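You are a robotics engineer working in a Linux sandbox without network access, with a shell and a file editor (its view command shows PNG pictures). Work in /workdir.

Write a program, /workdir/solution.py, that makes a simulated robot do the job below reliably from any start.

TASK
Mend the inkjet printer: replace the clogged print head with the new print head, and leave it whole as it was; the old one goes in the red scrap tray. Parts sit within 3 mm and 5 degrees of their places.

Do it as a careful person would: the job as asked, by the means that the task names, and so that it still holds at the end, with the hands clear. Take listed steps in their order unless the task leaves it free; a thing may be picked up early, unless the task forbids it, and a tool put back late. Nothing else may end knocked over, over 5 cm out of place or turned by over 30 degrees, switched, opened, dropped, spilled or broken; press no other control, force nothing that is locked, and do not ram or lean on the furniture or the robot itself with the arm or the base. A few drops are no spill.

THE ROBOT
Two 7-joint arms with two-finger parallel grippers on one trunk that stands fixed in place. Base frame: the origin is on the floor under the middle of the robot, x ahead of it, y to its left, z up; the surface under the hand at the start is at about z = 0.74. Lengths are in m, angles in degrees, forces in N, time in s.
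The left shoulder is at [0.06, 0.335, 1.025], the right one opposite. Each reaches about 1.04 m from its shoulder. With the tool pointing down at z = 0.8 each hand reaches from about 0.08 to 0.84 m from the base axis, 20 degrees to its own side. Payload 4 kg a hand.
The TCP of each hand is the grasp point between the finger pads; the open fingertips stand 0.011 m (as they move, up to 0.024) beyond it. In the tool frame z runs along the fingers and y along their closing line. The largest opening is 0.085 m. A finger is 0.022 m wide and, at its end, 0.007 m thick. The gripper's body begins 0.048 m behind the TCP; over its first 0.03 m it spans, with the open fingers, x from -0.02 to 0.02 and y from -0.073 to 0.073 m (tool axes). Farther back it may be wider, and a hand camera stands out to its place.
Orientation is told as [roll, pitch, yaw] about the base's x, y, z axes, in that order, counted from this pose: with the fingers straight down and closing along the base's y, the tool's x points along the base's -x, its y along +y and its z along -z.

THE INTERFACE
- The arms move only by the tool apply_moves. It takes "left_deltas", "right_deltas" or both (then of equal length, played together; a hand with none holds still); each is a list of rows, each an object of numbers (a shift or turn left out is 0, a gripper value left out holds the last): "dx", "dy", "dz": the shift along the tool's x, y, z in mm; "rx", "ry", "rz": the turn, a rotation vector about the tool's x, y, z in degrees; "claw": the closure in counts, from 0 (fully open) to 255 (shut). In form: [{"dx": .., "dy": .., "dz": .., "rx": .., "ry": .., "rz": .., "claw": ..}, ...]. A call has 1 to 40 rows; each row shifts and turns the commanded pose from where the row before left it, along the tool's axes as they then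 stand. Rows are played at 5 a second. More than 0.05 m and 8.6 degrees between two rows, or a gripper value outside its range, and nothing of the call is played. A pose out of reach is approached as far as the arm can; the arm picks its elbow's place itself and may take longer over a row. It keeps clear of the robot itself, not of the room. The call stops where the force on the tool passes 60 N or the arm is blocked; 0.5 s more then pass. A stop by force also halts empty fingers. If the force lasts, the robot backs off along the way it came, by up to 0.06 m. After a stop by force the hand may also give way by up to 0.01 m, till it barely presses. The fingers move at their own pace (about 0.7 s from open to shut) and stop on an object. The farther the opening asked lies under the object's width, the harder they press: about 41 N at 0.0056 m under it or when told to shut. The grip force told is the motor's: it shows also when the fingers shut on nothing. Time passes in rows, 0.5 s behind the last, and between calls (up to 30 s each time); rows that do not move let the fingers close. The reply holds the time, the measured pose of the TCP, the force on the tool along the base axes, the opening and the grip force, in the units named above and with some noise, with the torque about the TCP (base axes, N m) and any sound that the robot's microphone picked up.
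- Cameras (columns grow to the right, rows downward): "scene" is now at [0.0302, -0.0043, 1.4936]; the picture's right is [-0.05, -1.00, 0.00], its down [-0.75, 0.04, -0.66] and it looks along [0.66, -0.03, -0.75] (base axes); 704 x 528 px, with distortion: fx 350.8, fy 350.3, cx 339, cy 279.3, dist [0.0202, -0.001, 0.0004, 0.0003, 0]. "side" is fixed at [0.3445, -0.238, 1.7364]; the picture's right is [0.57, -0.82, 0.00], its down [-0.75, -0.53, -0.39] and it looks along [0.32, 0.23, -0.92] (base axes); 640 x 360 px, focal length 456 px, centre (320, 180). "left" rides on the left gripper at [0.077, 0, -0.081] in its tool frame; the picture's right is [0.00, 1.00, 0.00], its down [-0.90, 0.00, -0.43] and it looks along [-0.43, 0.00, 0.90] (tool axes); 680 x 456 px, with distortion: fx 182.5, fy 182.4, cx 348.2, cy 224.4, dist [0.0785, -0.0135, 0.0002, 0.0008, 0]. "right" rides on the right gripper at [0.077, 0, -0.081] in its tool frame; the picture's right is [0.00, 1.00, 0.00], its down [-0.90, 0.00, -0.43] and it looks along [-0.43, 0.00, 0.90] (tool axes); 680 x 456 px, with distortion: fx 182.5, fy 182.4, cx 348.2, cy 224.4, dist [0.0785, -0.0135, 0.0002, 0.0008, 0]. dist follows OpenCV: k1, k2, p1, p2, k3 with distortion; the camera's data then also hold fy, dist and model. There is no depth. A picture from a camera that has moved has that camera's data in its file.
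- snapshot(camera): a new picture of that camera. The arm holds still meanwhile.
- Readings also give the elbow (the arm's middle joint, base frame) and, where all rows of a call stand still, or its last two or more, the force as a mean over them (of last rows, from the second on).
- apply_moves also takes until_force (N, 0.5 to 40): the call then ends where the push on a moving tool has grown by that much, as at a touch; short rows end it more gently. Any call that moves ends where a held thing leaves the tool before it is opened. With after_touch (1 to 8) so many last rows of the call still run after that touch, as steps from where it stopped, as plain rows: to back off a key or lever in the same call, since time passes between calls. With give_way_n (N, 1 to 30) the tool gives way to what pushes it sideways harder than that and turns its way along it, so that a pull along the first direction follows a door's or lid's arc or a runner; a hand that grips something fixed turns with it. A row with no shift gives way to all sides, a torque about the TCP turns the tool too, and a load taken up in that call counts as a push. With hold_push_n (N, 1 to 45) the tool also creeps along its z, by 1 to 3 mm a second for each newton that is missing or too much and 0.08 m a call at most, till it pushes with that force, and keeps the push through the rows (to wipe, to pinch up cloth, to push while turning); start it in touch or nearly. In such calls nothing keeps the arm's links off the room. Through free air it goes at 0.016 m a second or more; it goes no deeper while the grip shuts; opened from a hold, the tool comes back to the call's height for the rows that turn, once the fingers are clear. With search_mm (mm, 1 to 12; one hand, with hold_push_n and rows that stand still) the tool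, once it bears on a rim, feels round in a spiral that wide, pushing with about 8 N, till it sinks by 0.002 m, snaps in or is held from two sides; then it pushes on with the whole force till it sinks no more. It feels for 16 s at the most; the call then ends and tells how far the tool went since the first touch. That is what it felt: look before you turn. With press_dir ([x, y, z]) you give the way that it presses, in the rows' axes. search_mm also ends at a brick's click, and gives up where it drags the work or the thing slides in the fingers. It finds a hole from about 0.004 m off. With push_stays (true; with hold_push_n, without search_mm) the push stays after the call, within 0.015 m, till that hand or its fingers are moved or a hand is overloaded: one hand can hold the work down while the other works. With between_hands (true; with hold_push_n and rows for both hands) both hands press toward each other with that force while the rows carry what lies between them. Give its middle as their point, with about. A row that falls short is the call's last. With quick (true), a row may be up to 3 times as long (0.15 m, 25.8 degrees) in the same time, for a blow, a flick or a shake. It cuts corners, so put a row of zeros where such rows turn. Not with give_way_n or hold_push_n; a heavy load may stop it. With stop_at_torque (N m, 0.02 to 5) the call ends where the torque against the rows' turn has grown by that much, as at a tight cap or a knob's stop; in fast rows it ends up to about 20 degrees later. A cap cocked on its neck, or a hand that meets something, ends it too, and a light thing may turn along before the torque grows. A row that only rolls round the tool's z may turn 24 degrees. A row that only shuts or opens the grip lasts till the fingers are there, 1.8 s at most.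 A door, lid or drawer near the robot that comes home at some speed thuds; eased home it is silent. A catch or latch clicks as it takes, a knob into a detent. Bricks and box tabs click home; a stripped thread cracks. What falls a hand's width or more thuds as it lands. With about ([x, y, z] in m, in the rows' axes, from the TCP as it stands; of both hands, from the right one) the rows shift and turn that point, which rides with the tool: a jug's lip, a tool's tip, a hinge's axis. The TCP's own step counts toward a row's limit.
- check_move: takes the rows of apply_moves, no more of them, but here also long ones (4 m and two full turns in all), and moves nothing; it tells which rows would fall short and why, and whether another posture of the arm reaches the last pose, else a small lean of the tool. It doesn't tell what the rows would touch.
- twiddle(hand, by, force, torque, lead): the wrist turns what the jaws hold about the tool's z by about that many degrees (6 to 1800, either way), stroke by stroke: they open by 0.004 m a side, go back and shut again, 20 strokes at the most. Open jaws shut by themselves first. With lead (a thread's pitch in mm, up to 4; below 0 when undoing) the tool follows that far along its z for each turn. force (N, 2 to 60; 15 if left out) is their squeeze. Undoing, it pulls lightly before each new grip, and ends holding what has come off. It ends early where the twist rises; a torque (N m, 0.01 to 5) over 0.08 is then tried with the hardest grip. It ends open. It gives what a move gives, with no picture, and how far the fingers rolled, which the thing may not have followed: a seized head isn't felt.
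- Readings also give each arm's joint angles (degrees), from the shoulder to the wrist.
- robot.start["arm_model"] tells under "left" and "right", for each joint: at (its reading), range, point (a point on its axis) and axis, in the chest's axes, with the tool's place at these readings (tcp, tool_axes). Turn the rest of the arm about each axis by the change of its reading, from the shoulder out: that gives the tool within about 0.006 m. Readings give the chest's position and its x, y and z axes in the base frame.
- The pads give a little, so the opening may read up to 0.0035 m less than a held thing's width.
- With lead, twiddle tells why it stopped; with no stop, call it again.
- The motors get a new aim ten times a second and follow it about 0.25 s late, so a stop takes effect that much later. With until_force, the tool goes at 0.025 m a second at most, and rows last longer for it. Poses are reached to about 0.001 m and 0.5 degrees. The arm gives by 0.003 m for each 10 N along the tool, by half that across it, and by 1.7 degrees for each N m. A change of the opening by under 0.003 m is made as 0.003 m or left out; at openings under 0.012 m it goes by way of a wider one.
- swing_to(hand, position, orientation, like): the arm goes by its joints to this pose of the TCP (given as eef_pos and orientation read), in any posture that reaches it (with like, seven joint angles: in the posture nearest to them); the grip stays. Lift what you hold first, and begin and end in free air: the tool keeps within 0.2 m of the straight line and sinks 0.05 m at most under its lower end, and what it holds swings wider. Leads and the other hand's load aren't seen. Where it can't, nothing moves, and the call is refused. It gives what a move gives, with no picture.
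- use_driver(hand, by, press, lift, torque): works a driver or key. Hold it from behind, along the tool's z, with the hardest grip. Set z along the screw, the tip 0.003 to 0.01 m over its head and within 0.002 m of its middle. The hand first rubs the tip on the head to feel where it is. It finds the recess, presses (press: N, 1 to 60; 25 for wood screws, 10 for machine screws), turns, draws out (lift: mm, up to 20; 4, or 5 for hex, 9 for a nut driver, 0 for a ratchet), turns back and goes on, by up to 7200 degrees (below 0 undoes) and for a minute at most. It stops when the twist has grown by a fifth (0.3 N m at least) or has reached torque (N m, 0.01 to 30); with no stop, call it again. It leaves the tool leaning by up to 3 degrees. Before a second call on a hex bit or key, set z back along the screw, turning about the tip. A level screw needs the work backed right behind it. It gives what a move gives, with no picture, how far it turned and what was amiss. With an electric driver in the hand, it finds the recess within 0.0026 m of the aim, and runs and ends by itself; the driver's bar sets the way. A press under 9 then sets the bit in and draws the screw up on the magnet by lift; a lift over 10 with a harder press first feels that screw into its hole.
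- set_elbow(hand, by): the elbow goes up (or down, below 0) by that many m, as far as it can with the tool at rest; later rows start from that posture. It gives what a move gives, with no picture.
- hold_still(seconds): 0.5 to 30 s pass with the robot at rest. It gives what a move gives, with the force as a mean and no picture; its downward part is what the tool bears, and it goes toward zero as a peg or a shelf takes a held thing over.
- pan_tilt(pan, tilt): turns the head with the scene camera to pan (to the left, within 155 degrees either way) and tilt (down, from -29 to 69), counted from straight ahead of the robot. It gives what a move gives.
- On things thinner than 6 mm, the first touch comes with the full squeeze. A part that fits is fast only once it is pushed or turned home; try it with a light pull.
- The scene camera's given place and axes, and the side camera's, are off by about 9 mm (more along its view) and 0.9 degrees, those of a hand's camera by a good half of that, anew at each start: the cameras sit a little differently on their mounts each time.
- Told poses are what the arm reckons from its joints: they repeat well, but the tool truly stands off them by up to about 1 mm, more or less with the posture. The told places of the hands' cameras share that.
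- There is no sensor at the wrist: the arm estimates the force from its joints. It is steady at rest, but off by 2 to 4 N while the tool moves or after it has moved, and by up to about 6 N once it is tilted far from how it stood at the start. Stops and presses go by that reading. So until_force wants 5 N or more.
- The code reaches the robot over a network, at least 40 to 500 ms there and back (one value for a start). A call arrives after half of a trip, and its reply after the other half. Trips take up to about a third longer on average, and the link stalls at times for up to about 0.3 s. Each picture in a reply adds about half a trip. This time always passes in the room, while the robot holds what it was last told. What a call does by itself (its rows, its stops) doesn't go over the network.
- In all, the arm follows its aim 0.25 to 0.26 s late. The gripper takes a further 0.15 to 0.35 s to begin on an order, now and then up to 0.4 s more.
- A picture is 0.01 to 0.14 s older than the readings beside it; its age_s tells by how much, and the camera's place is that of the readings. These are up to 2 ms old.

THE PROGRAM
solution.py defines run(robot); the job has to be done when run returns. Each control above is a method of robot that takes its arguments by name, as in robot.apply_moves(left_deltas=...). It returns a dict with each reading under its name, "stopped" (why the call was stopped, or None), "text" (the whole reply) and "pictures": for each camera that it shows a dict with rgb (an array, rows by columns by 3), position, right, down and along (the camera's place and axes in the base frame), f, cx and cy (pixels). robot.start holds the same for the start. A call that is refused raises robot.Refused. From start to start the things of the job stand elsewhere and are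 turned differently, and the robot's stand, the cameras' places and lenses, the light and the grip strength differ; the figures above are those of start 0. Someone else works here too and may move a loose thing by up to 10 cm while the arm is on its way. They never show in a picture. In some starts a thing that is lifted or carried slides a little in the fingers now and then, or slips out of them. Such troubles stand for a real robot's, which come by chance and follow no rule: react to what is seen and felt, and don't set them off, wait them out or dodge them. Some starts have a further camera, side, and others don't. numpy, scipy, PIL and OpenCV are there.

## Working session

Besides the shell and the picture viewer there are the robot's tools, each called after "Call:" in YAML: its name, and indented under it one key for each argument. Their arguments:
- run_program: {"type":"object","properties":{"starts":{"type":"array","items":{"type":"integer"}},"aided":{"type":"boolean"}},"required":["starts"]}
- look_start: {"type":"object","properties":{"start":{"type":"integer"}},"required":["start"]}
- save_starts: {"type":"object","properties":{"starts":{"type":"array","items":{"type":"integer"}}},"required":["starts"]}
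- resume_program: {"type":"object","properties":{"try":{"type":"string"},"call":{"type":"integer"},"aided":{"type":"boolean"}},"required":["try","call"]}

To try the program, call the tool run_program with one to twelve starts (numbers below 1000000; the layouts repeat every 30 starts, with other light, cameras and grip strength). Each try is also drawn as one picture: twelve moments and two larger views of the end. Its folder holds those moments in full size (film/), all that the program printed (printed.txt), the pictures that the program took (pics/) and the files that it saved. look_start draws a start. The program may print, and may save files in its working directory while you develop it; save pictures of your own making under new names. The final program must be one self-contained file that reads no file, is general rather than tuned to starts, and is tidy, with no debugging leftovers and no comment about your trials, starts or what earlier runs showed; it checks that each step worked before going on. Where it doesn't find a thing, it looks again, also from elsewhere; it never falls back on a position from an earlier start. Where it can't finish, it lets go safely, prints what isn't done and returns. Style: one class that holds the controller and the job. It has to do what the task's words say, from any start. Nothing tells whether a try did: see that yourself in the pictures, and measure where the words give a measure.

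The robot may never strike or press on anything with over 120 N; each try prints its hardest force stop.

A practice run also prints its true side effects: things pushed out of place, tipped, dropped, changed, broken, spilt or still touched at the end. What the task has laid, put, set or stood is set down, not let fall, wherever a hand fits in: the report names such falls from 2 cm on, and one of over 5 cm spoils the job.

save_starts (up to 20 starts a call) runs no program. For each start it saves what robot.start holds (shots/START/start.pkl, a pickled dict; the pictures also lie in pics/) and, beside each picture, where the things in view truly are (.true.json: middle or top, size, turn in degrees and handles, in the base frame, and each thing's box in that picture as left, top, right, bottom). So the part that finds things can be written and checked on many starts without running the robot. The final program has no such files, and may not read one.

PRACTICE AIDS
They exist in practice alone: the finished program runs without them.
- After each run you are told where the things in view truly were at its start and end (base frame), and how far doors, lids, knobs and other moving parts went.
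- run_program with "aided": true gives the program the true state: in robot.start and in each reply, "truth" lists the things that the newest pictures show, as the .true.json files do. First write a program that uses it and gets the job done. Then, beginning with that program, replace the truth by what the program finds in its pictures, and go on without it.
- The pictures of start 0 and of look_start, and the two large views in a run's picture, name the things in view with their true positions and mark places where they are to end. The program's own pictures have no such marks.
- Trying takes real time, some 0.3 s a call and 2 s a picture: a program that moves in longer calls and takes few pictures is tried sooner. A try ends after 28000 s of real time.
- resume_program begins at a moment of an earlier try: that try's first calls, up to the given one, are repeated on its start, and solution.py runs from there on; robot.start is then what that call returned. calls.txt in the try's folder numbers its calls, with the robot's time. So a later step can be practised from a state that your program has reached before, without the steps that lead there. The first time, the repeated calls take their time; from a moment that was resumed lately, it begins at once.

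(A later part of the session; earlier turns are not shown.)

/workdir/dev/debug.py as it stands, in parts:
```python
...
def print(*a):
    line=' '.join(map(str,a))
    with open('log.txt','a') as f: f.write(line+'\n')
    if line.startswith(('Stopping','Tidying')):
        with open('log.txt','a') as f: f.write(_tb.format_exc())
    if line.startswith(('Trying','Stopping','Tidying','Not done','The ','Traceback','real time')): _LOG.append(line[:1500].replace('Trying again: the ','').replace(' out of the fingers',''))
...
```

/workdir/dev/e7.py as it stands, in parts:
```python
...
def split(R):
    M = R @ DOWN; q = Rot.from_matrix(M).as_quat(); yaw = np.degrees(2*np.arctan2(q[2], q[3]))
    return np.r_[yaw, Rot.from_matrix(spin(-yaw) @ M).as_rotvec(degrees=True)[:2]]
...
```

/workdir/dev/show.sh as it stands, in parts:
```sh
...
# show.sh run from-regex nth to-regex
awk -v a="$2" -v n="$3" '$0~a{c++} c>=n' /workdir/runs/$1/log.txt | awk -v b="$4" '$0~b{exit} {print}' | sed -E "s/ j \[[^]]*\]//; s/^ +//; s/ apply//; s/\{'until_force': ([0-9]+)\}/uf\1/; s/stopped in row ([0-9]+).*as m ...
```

```bash
cd /workdir; S='s/^ +//; s/ apply//; s/, / /g; s/ t [0-9.]+//; s/stopped in row ([0-9]+).*as much.*/STOP\1/; s/\{.until_force.: ([0-9]+)\}/uf\1/'; sed -n '408,412p;547,700p' runs/031_start13/log.txt | grep -vE "sighting|CHECK|cannot reach|twin" | sed -E "$S" | cut -c1-260
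```

```text
PUT old head tray
#333 r 8 [0.4902 -0.1845 0.9178] [-0.3 0.2 113.9] F [0.6 -0.4 -1.0] w 0.0272 j [-13 36 -50 95 31 63 -112] e 1.367   pop
Trying again: the old head TESTDROP.
HUNT ('old head' array([ 0.51654916 -0.17347042  0.88605194]))
#335 l 9 [0.413 0.0383 0.9267] [-24.3 17.9 69.5] F [2.5 -1.6 1.7] w 0.0 j [157 -62 77 126 85 65 -4] e 1.225   
PUT new head printer
#423 l 7 [0.7519 0.1225 0.8244] [-0.3 30.0 106.4] F [2.5 -1.3 0.3] w 0.0532 j [164 -70 125 57 28 55 55] e 1.1708   
#424 l 9 [0.6656 0.1013 0.8504] [0.1 29.9 108.5] F [2.3 -1.0 0.9] w 0.0532 j [160 -59 126 80 27 42 45] e 1.244   
#425 l 10 [0.5654 0.0779 0.8299] [-0.2 29.9 110.3] F [3.6 -1.5 0.7] w 0.0532 j [160 -51 131 104 30 22 32] e 1.2949   
#426 l 12 [0.4351 0.0468 0.7882] [-0.3 29.6 112.3] F [3.8 0.3 -1.4] w 0.0532 j [175 -44 145 127 -17 -6 66] e 1.3329   
#427 l 12 [0.3862 -0.0383 0.7877] [-0.2 29.1 121.4] F [-3.4 16.4 3.7] w 0.0532 j [175 -83 92 128 -67 -73 110] e 1.0841   
look 078_left
grip known new head: p[375.9 -21.7 776.6] yaw 121.5 tilt 0.8
grip seen  new head: p[376.2 -22.0 776.2] yaw 121.7 tilt 0.1 | vs ref 0.5 mm 0.1 deg
#429 l 3 [0.3862 -0.0383 0.7877] [-0.2 29.1 121.4] F [-3.4 16.4 3.7] w 0.0532 j [175 -83 92 128 -67 -73 110] e 1.0841   
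#430 l 10 [0.386 -0.0384 0.7866] [-0.3 29.2 121.3] F [1.7 -1.1 1.6] w 0.0532 j [175 -82 93 128 -67 -71 109] e 1.0911 uf6 STOP3
#431 l 10 [0.3871 -0.0386 0.7838] [-0.4 29.2 121.5] F [2.3 0.9 -0.3] w 0.0532 j [175 -82 94 128 -66 -71 109] e 1.089 uf6 STOP3
#432 l 9 [0.3871 -0.0385 0.7836] [-0.6 29.6 121.2] F [-0.1 3.3 1.8] w 0.0532 j [175 -82 94 128 -66 -71 109] e 1.0889 uf6 STOP3
#433 l 1 [0.3862 -0.0404 0.7837] [-0.1 29.3 120.9] F [1.7 -0.3 -0.8] w 0.0684 j [175 -82 94 128 -66 -71 110] e 1.0889   
#434 l 7 [0.3708 -0.0146 0.8362] [-0.2 29.5 120.9] F [1.6 -0.7 1.2] w 0.0684 j [172 -75 87 132 -76 -71 110] e 1.1399   
look 079_left
confirm new head
confirmed new head: p[377.9 -23.5 764.4] yaw 120.7 tilt 0.0
PICK new head printer right seating True w 8 gape 0.02 p[392.1 -47.5 796.1] yaw -149.3 tilt 0.0 3.9 s
#437 l 8 [0.358 0.1261 0.8942] [9.3 19.8 147.2] F [1.3 -1.0 0.5] w 0.0684 j [149 -68 70 135 -103 -74 104] e 1.1891   
#438 l 9 [0.3381 0.3225 0.9619] [9.4 5.6 -179.1] F [1.0 -1.2 1.8] w 0.0684 j [115 -65 54 127 -129 -90 106] e 1.2071   
#439 l 10 [0.32 0.5207 1.0196] [0.1 -0.2 -145.2] F [2.3 -2.2 0.0] w 0.0684 j [87 -56 62 109 -132 -100 116] e 1.2669   
#440 r 1 [0.3179 -0.5177 1.0221] [0.2 -0.1 145.1] F [1.7 0.8 -2.3] w 0.0272 j [-101 26 -91 106 27 76 -31] e 1.4049   
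#442 r 21 [0.3911 -0.0477 0.8566] [0.1 -0.1 -149.5] F [0.6 1.5 -1.6] w 0.0272 j [3 46 -61 103 47 60 -52] e 1.318   
look 080_right
confirm new head
confirmed new head: p[378.1 -22.7 764.0] yaw 120.6 tilt 0.1
#444 r 3 [0.3928 -0.0464 0.8553] [0.1 -0.1 -149.0] F [0.2 1.0 -1.8] w 0.0272 j [4 47 -61 103 47 60 -52] e 1.317   
#445 r 20 [0.3923 -0.047 0.8222] [0.0 -0.1 -149.6] F [1.0 -1.1 -1.9] w 0.0272 j [5 49 -57 105 50 56 -54] e 1.305 uf7 STOP13
#446 r 9 [0.3928 -0.0469 0.822] [0.1 0.1 -149.8] F [0.9 0.6 -0.4] w 0.0272 j [6 49 -57 105 50 56 -55] e 1.3059 uf7 STOP2
#447 r 1 [0.3927 -0.0471 0.8219] [0.2 0.1 -149.5] F [0.8 -1.3 0.3] w 0.0276 j [6 49 -57 105 50 56 -54] e 1.3048   
#448 r 7 [0.3928 -0.0462 0.8821] [0.1 0.1 -149.3] F [-0.9 2.5 -1.7] w 0.0272 j [3 44 -62 101 43 62 -49] e 1.3331   
Trying again: the fingers missed the new head.
HUNT ('new head' array([ 0.37810929 -0.02265219  0.76404047]))
#449 r 1 [0.3927 -0.0463 0.882] [0.1 0.1 -149.3] F [-0.8 2.4 -1.6] w 0.0851 j [3 44 -62 101 43 62 -49] e 1.3331   
#451 r 16 [0.3786 -0.0228 0.8758] [0.0 0.0 119.5] F [1.0 0.1 -1.4] w 0.0851 j [19 35 -38 101 26 53 -128] e 1.3719   
look 081_right
#454 r 18 [0.3786 -0.0225 0.8601] [0.1 0.0 -135.6] F [0.3 0.1 -0.9] w 0.0847 j [6 48 -63 101 49 63 -43] e 1.31   
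look 082_right
#457 r 18 [0.3782 -0.0225 0.8602] [-0.1 0.3 -30.7] F [2.4 -0.2 -1.4] w 0.0851 j [2 63 -84 101 64 79 50] e 1.2219   
look 083_right
found new head: p[378.1 -22.2 764.2] yaw 120.6 tilt 0.3 41 s
PICK new head printer right seating True w 8 gape 0.02 p[392.3 -46.0 796.1] yaw -149.4 tilt 0.3 2.2 s
#459 r 1 [0.3782 -0.0225 0.8603] [-0.1 0.3 -30.7] F [2.4 0.0 -1.3] w 0.0279 j [2 63 -84 101 64 79 50] e 1.2219   
#461 r 19 [0.3929 -0.0459 0.8559] [0.3 0.0 -149.1] F [-0.1 1.1 -1.1] w 0.0279 j [4 47 -61 103 48 61 -52] e 1.316   
look 084_right
confirm new head
confirmed new head: p[378.4 -22.4 764.0] yaw 120.9 tilt 0.4
#463 r 20 [0.393 -0.047 0.8233] [0.3 0.0 -149.2] F [1.3 -1.2 0.4] w 0.0283 j [5 49 -58 105 51 56 -55] e 1.3031 uf7 STOP13
#464 r 10 [0.3931 -0.0464 0.8237] [0.5 0.1 -149.5] F [0.8 -1.9 2.1] w 0.0283 j [6 49 -58 105 51 56 -55] e 1.3049 uf7 STOP3
#465 r 1 [0.3931 -0.0465 0.8237] [0.5 0.1 -149.5] F [0.4 -0.8 2.6] w 0.0283 j [6 49 -58 105 51 56 -55] e 1.3049   
#466 r 7 [0.3924 -0.0454 0.8836] [0.4 0.0 -149.4] F [0.1 2.0 -1.3] w 0.0279 j [3 44 -63 101 44 64 -50] e 1.329   
Trying again: the fingers missed the new head.
HUNT ('new head' array([ 0.37837483 -0.02236204  0.76400692]))
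#467 r 1 [0.3924 -0.0454 0.8836] [0.4 0.0 -149.4] F [0.1 2.1 -1.4] w 0.0851 j [3 44 -63 101 44 64 -50] e 1.329   
#469 r 16 [0.3788 -0.0226 0.876] [0.2 -0.2 119.6] F [0.2 1.0 -2.3] w 0.0851 j [18 36 -39 101 26 54 -128] e 1.3701   
look 085_right
#472 r 18 [0.3788 -0.0221 0.8605] [0.2 0.0 -135.6] F [1.2 -1.1 -3.4] w 0.0851 j [7 48 -63 101 48 63 -43] e 1.3109   
look 086_right
#475 r 18 [0.3784 -0.0225 0.86] [0.0 0.1 -30.5] F [1.8 0.1 -1.6] w 0.0851 j [2 63 -84 101 64 80 50] e 1.2199   
look 087_right
found new head: p[378.0 -22.3 764.4] yaw 120.6 tilt 0.4 40 s
PICK new head printer left seating True w 8 gape 0.02 p[392.0 -46.4 796.2] yaw -149.4 tilt 0.4 2.2 s
#478 r 28 [0.3215 -0.52 1.0208] [0.1 0.0 145.1] F [2.9 0.3 -1.9] w 0.0851 j [-100 28 -91 106 29 77 -33] e 1.4001   
#479 l 1 [0.3201 0.5205 1.0196] [0.1 -0.2 -145.2] F [0.8 -1.6 0.4] w 0.0283 j [87 -56 62 109 -132 -100 116] e 1.2669   
PICK new head printer left seating True w 8 gape 0.02 p[392.0 -46.4 796.2] yaw 30.6 tilt 0.4 2.2 s
#481 l 1 [0.3201 0.5206 1.0195] [0.1 -0.2 -145.2] F [0.9 -1.6 0.3] w 0.0283 j [87 -56 62 109 -132 -100 116] e 1.2669   
PICK new head printer left seating False w 52 gape 0.02 p[378.0 -22.4 763.5] yaw 120.6 tilt 0.4 2.3 s
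#483 l 1 [0.3201 0.5206 1.0195] [0.1 -0.2 -145.2] F [0.9 -1.6 0.3] w 0.0728 j [87 -56 62 109 -132 -100 116] e 1.2669   
PICK new head printer right seating False w 52 gape 0.02 p[378.0 -22.4 763.5] yaw -59.4 tilt 0.4 2.4 s
#485 r 1 [0.3215 -0.52 1.0208] [0.0 0.0 145.1] F [2.8 0.3 -1.9] w 0.0724 j [-100 28 -91 106 29 77 -33] e 1.3998   
#487 r 26 [0.3764 -0.0227 0.8236] [0.6 0.0 -59.4] F [0.6 1.7 -0.9] w 0.0724 j [3 61 -75 104 65 70 21] e 1.2321   
look 088_right
confirm new head
confirmed new head: p[378.0 -22.1 763.9] yaw 120.7 tilt 0.4
#489 r 3 [0.3779 -0.0226 0.8228] [0.6 0.0 -59.4] F [1.1 0.8 -1.0] w 0.0724 j [3 61 -75 104 65 70 21] e 1.2321   
#490 r 20 [0.3786 -0.0229 0.765] [0.3 0.1 -58.9] F [2.4 -0.3 1.4] w 0.0724 j [5 66 -70 106 71 66 18] e 1.1979 uf7  
#491 r 3 [0.378 -0.0218 0.7611] [0.1 -0.4 -59.4] F [2.2 0.7 -2.5] w 0.0724 j [6 67 -69 106 71 66 18] e 1.197   
#492 r 3 [0.3783 -0.0227 0.7634] [0.4 0.1 -59.4] F [2.5 0.7 -2.7] w 0.0724 j [5 66 -70 106 71 65 18] e 1.198   
#493 r 1 [0.3781 -0.0226 0.7635] [0.3 0.1 -59.4] F [2.6 0.7 -2.6] w 0.0532 j [5 66 -70 106 71 65 18] e 1.198   
look 089_right
grip known new head: p[378.0 -22.1 763.9] yaw 120.7 tilt 0.4
grip seen  new head: p[378.9 -21.8 763.7] yaw 120.7 tilt 0.6 | vs ref 1.0 mm 0.5 deg
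PUT new head printer
#496 r 12 [0.3766 -0.0301 0.8231] [2.5 7.1 -100.0] F [1.3 2.3 -2.0] w 0.0532 j [0 52 -68 112 64 53 -20] e 1.286  stopped in row 12 (right hand): the arm was blocked (hand on something outside); the comma 
Trying again: the right arm did not get where it was going.
PUT new head printer
#498 r 15 [0.3751 -0.046 0.8219] [1.1 4.7 -145.0] F [1.5 -0.1 -2.9] w 0.0532 j [7 46 -57 112 56 50 -59] e 1.3229  stopped in row 9 (right hand): the force on the tool passed its limit at 113 N (the readin 
Trying again: the right arm did not get where it was going.
PUT new head printer
#500 r 12 [0.3665 -0.0866 0.8214] [6.0 2.3 -93.5] F [0.7 -0.7 -0.9] w 0.0532 j [-3 49 -67 119 66 54 -16] e 1.306  stopped in row 10 (right hand): the force on the tool passed its limit at 63 N (the readin 
Trying again: the right arm did not get where it was going.
PUT new head printer
#502 r 18 [0.3677 -0.0888 0.7769] [0.1 -0.6 166.0] F [-13.1 4.2 3.5] w 0.0532 j [8 46 -45 115 50 41 -98] e 1.3211   
look 090_right
grip known new head: p[368.1 -89.1 777.3] yaw -13.9 tilt 0.7
#504 r 3 [0.3762 -0.092 0.7754] [0.0 -0.5 164.9] F [-12.3 2.7 -4.4] w 0.0536 j [7 46 -44 114 50 41 -98] e 1.3201   
#505 r 9 [0.3762 -0.0923 0.7756] [-0.2 -0.4 164.7] F [1.8 0.2 -2.7] w 0.0536 j [7 46 -44 115 50 40 -98] e 1.3211 uf6 STOP3
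#506 r 9 [0.3762 -0.092 0.7651] [0.0 -0.1 164.9] F [2.6 0.3 -0.1] w 0.0536 j [8 47 -42 115 51 39 -99] e 1.3167 uf6 STOP6
#507 r 6 [0.376 -0.0921 0.7649] [0.0 -0.2 164.9] F [1.4 -0.2 -0.1] w 0.0536 j [9 47 -42 115 51 39 -99] e 1.3167 uf6 STOP3
#508 r 1 [0.3769 -0.0921 0.7651] [0.0 -0.2 164.9] F [2.1 0.1 -0.1] w 0.0684 j [8 47 -42 115 51 39 -99] e 1.3167   
#509 r 7 [0.3762 -0.0919 0.8252] [-0.1 -0.1 164.9] F [1.3 0.0 -2.0] w 0.0684 j [4 40 -48 113 42 46 -92] e 1.349   
look 091_right
confirm new head
confirmed new head: p[376.4 -92.1 763.4] yaw -13.9 tilt 0.0
PICK new head printer right seating True w 8 gape 0.02 p[349.4 -85.4 795.2] yaw -103.9 tilt 0.0 2.2 s
#511 r 1 [0.3761 -0.0919 0.825] [-0.1 -0.1 164.9] F [1.2 0.2 -2.0] w 0.0283 j [4 40 -48 113 42 46 -92] e 1.3481   
#513 r 16 [0.3502 -0.0852 0.8551] [0.2 0.1 -103.8] F [2.3 0.7 0.1] w 0.0283 j [-5 50 -74 114 55 63 -18] e 1.303   
look 092_right
confirm new head
confirmed new head: p[376.9 -92.2 763.9] yaw -14.3 tilt 0.1
#515 r 3 [0.3495 -0.0855 0.8552] [-0.3 0.0 -104.3] F [1.9 0.7 -0.2] w 0.0283 j [-5 50 -74 114 55 63 -18] e 1.302   
#516 r 20 [0.3492 -0.0858 0.7954] [-0.3 0.0 -104.3] F [1.7 0.5 -1.5] w 0.0283 j [-1 55 -67 117 63 57 -24] e 1.2731 uf7  
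#517 r 3 [0.3501 -0.0857 0.7957] [0.2 0.1 -104.3] F [1.3 0.7 -1.5] w 0.0283 j [-1 54 -66 117 64 56 -24] e 1.275   
#518 r 1 [0.3488 -0.0855 0.7954] [0.0 0.1 -104.1] F [-2.0 1.2 -1.6] w 0.0084 j [-1 54 -66 117 64 56 -24] e 1.274   
look 093_right
grip known new head: p[376.9 -92.2 763.9] yaw -14.3 tilt 0.1
grip seen  new head: p[376.6 -92.2 763.4] yaw -14.2 tilt 0.9 | vs ref 0.6 mm 0.9 deg
PUT new head printer
#521 r 25 [0.5278 -0.1935 0.919] [0.5 -0.3 -90.2] F [-0.1 0.6 -2.4] w 0.0084 j [-22 56 -80 88 56 82 29] e 1.265   
look 094_right
grip known new head: p[557.0 -193.5 887.7] yaw -0.4 tilt 0.6
grip seen  new head: p[556.7 -193.8 886.4] yaw -0.4 tilt 1.1 | vs ref 0.8 mm 0.3 deg
confirm printer
#524 r 27 [0.5567 -0.1914 0.9397] [0.0 -0.3 91.4] F [1.7 0.8 -3.5] w 0.0084 j [-7 39 -39 80 24 70 -123] e 1.356   
look 095_right
#527 r 18 [0.5568 -0.1923 0.9399] [0.0 -0.1 -164.0] F [1.5 -0.1 -2.2] w 0.0084 j [-16 48 -64 80 43 78 -32] e 1.3101   
look 096_right
#530 r 18 [0.5563 -0.1927 0.9408] [-0.3 -0.2 -59.4] F [2.0 0.3 -3.3] w 0.0084 j [-20 60 -84 79 59 91 62] e 1.242   
look 097_right
fit share 0.84 mount p[-0.2 -0.5 0.1] r[-0.1 -0.0 0.0]
measured printer: p[547.0 -233.6 739.6] yaw 6.5 tilt 0.1 mount p[-2.2 2.7 8.9] r[-0.3 0.3 0.4]
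Trying again: the printer has shifted.
PUT new head printer
#533 r 10 [0.5186 -0.237 0.9174] [0.2 0.6 -83.1] F [2.1 0.2 -1.6] w 0.0084 j [-29 56 -82 92 56 82 38] e 1.2629   
look 098_right
grip known new head: p[547.3 -232.9 886.0] yaw 6.7 tilt 0.5
grip seen  new head: p[546.8 -233.4 885.0] yaw 6.7 tilt 0.4 | vs ref 0.7 mm 0.1 deg
```

```bash
cd /workdir; grep -l "printer has shifted" runs/*/printed.txt runs/*/log.txt; python3 - <<'EOF'
import glob,re,os,numpy as np,collections
np.set_printoptions(linewidth=200,suppress=True)
P={'l':[],'r':[]}; neg=[]; brace=[]
for f in sorted(glob.glob('/workdir/runs/0[123]*/log.txt')):
    run=f.split('/')[-2]; last={}; lo={'l':99,'r':99}; j1={'l':0,'r':0}; parked={}; done=True
    for l in open(f):
        x=re.match(r'\s+#(\d+) \S+ ([lr]) \d+ t \S+ \[([^]]*)\] \[([^]]*)\].* w (\S+) j \[([^]]*)\]',l)
        if not x: continue
        h=x[2]; p=np.array(eval(x[3])); j=np.array(eval(x[6])); lo[h]=min(lo[h],j[1]); j1[h]=max(j1[h],abs(j[0]))
        if abs(p[0]-.32)<.01 and abs(abs(p[1])-.52)<.01:
            if h not in parked or np.abs(parked[h]-j).max()>5: P[h].append(j)
            parked[h]=j
            if h=='l': done=False
        elif h=='l' and float(x[5])<.001 and p[2]<.86 and not done and 'l' in parked:
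            brace.append((*parked['l'],*j)); done=True
    if min(lo.values())<-3 or max(j1.values())>125: neg.append((run,lo,j1))
for r in neg: print(r[0],{k:int(v) for k,v in r[1].items()},{k:int(v) for k,v in r[2].items()})
for h in 'lr':
    a=np.array(P[h]); print(h,len(a))
    for k,n in sorted(collections.Counter(map(lambda j:tuple((np.round(j[[0,1,2,4,6]]/[30,15,30,45,45])*[30,15,30,45,45]).astype(int).tolist()),a)).items()): print('  ',k,n)
b=np.array(brace); print(len(b)); b=b[np.argsort(b[:,2])]; print(b[::max(len(b)//22,1)])
EOF
```

```text
runs/031_start13/printed.txt
runs/031_start13/log.txt
015_start13 {'l': -59, 'r': 4} {'l': 110, 'r': 100}
018_start11 {'l': -63, 'r': 4} {'l': 159, 'r': 100}
018_start22 {'l': -73, 'r': 4} {'l': 175, 'r': 101}
024_start22 {'l': -69, 'r': 4} {'l': 158, 'r': 109}
024_start6 {'l': -13, 'r': 4} {'l': 96, 'r': 95}
031_start1 {'l': -4, 'r': 4} {'l': 83, 'r': 101}
031_start13 {'l': -87, 'r': 4} {'l': 175, 'r': 101}
031_start16 {'l': -4, 'r': 4} {'l': 49, 'r': 88}
031_start22 {'l': -4, 'r': 4} {'l': 99, 'r': 98}
031_start25 {'l': -5, 'r': 4} {'l': 101, 'r': 100}
031_start7 {'l': -76, 'r': 4} {'l': 152, 'r': 101}
l 303
   (-150, -30, -90, 135, -135) 2
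   (-150, -15, -120, 0, 0) 1
   (-150, -15, -90, 0, 45) 2
   (-90, 0, -60, 0, 0) 2
   (-90, 15, -90, 0, -45) 1
   (-90, 15, -60, 0, 0) 5
   (-90, 30, -90, 45, -45) 10
   (-90, 45, -120, 45, -45) 6
   (-90, 45, -90, 45, -45) 8
   (-90, 60, -120, 45, -45) 7
   (-60, 0, -30, 0, 0) 13
   (-60, 0, 0, 0, 0) 4
   (-30, 0, 0, 0, 0) 87
   (-30, 0, 30, 0, 0) 47
   (0, 0, 30, 0, 0) 75
   (0, 0, 60, 0, 0) 6
   (30, 0, 60, 0, 0) 15
   (30, 0, 60, 180, -180) 1
   (30, 0, 90, 0, 0) 1
   (30, 15, 90, 0, 0) 2
   (30, 30, 90, 135, -135) 1
   (60, -15, 90, 0, 0) 1
   (90, -60, 60, -135, 135) 1
   (90, -60, 60, 45, -45) 1
   (90, -45, 60, 45, -45) 2
   (90, 0, 120, 0, 0) 2
r 339
   (-90, 0, -60, 0, 0) 14
   (-90, 0, -30, 0, 0) 2
   (-90, 15, -90, 0, -45) 11
   (-90, 15, -90, 0, 0) 26
   (-90, 15, -90, 45, -45) 7
   (-90, 15, -60, 0, 0) 83
   (-90, 30, -90, 45, -45) 33
   (-90, 45, -120, 45, -45) 1
   (-90, 45, -90, 45, -45) 3
   (-60, 0, -30, 0, 0) 87
   (-60, 0, 0, 0, 0) 14
   (-30, 0, 0, 0, 0) 58
156
[[ -88   55 -114  105   49  100  -64    2   80  -92  111  114   69   25]
 [ -99   35  -97  106   35   81  -41    0   61  -75  119  112   50    9]
 [ -33    3    4  108    0   69    1   46   37   -3  109   22   -4   74]
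 [ -26    4   11  108   -1   68    2   44   37   -5  109    9   -4   87]
 [ -24    4   13  107   -1   69    2   49   41   -3  100   23    2   70]
 [ -23    4   15  108   -1   69    3   47   40   -4  101   18    1   76]
 [ -22    4   15  108   -1   68    3   38   36  -10  112   -2   -6  102]
 [ -20    4   18  108   -2   68    4   38   36  -11  112   -4   -6  104]
 [ -19    4   18  108   -1   68    3   39   36  -10  112   -3   -6  102]
 [ -19    4   19  108   -1   69    3   34   35  -15  115  -13   -8  115]
 [ -16    4   21  108   -2   68    4   33   36  -16  115  -17   -8  119]
 [ -16    3   22  108   -2   68    3   20   36  -31  120  -38  -13  146]
 [ -16    3   22  108   -1   69    3   44   37   -6  109    3   -4   93]
 [ -15    3   23  108   -1   69    3   36   36  -13  112  -12   -6  113]
 [ -13    4   25  108   -2   69    4   38   38  -11  109   -7   -3  108]
 [ -12    4   26  108   -2   69    4   44   36   -6  112   -2   -6   98]
 [ -11    4   27  108   -2   68    4   48   41   -4   99    9    2   86]
 [ -10    4   28  108   -2   69    4   36   36  -14  112  -16   -5  118]
 [  -9    3   29  108   -1   69    3   22   36  -29  120  -39  -14  145]
 [  -8    4   30  109   -2   68    4   49   36    5  105   -5   38  -30]
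 [  -7    3   31  109   -2   68    4   43   37   -7  109   -7   -4  104]
 [  -6    4   34  108   -3   68    5   35   37  -15  112  -23   -6  124]
 [  22    6   65  109   -6   69   10   48   40   -3  102  -36    1  130]]
```

```bash
cd /workdir; ls; wc -l src/*.py; cat dev/build.sh; cat dev/ed.py
```

```text
dev
pics
runs
shots
solution.py
src
src_014
src_015
src_018
src_020
src_023
src_025
src_030
start0
  226 src/a_geom.py
   64 src/b_models.py
  123 src/c_views.py
  251 src/d_search.py
  153 src/e_plan.py
  737 src/f_job.py
 1554 total
#!/bin/bash
cd /workdir; cat src/*.py > solution.py
for f in "$@"; do cat dev/$f.py >> solution.py; done
python3 -c "import ast;ast.parse(open('solution.py').read())" && wc -l solution.py
def edit(p,*pairs):
    s=open(p).read()
    for a,b in pairs:
        if isinstance(a,tuple):
            assert s.count(a[0])==1,(s.count(a[0]),a)
            i=s.index(a[0]); j=s.index(a[1],i+1) if a[1] else len(s); s=s[:i]+b+s[j:]
        else:
            assert s.count(a)==1,(s.count(a),a); s=s.replace(a,b)
    open(p,'w').write(s)
```

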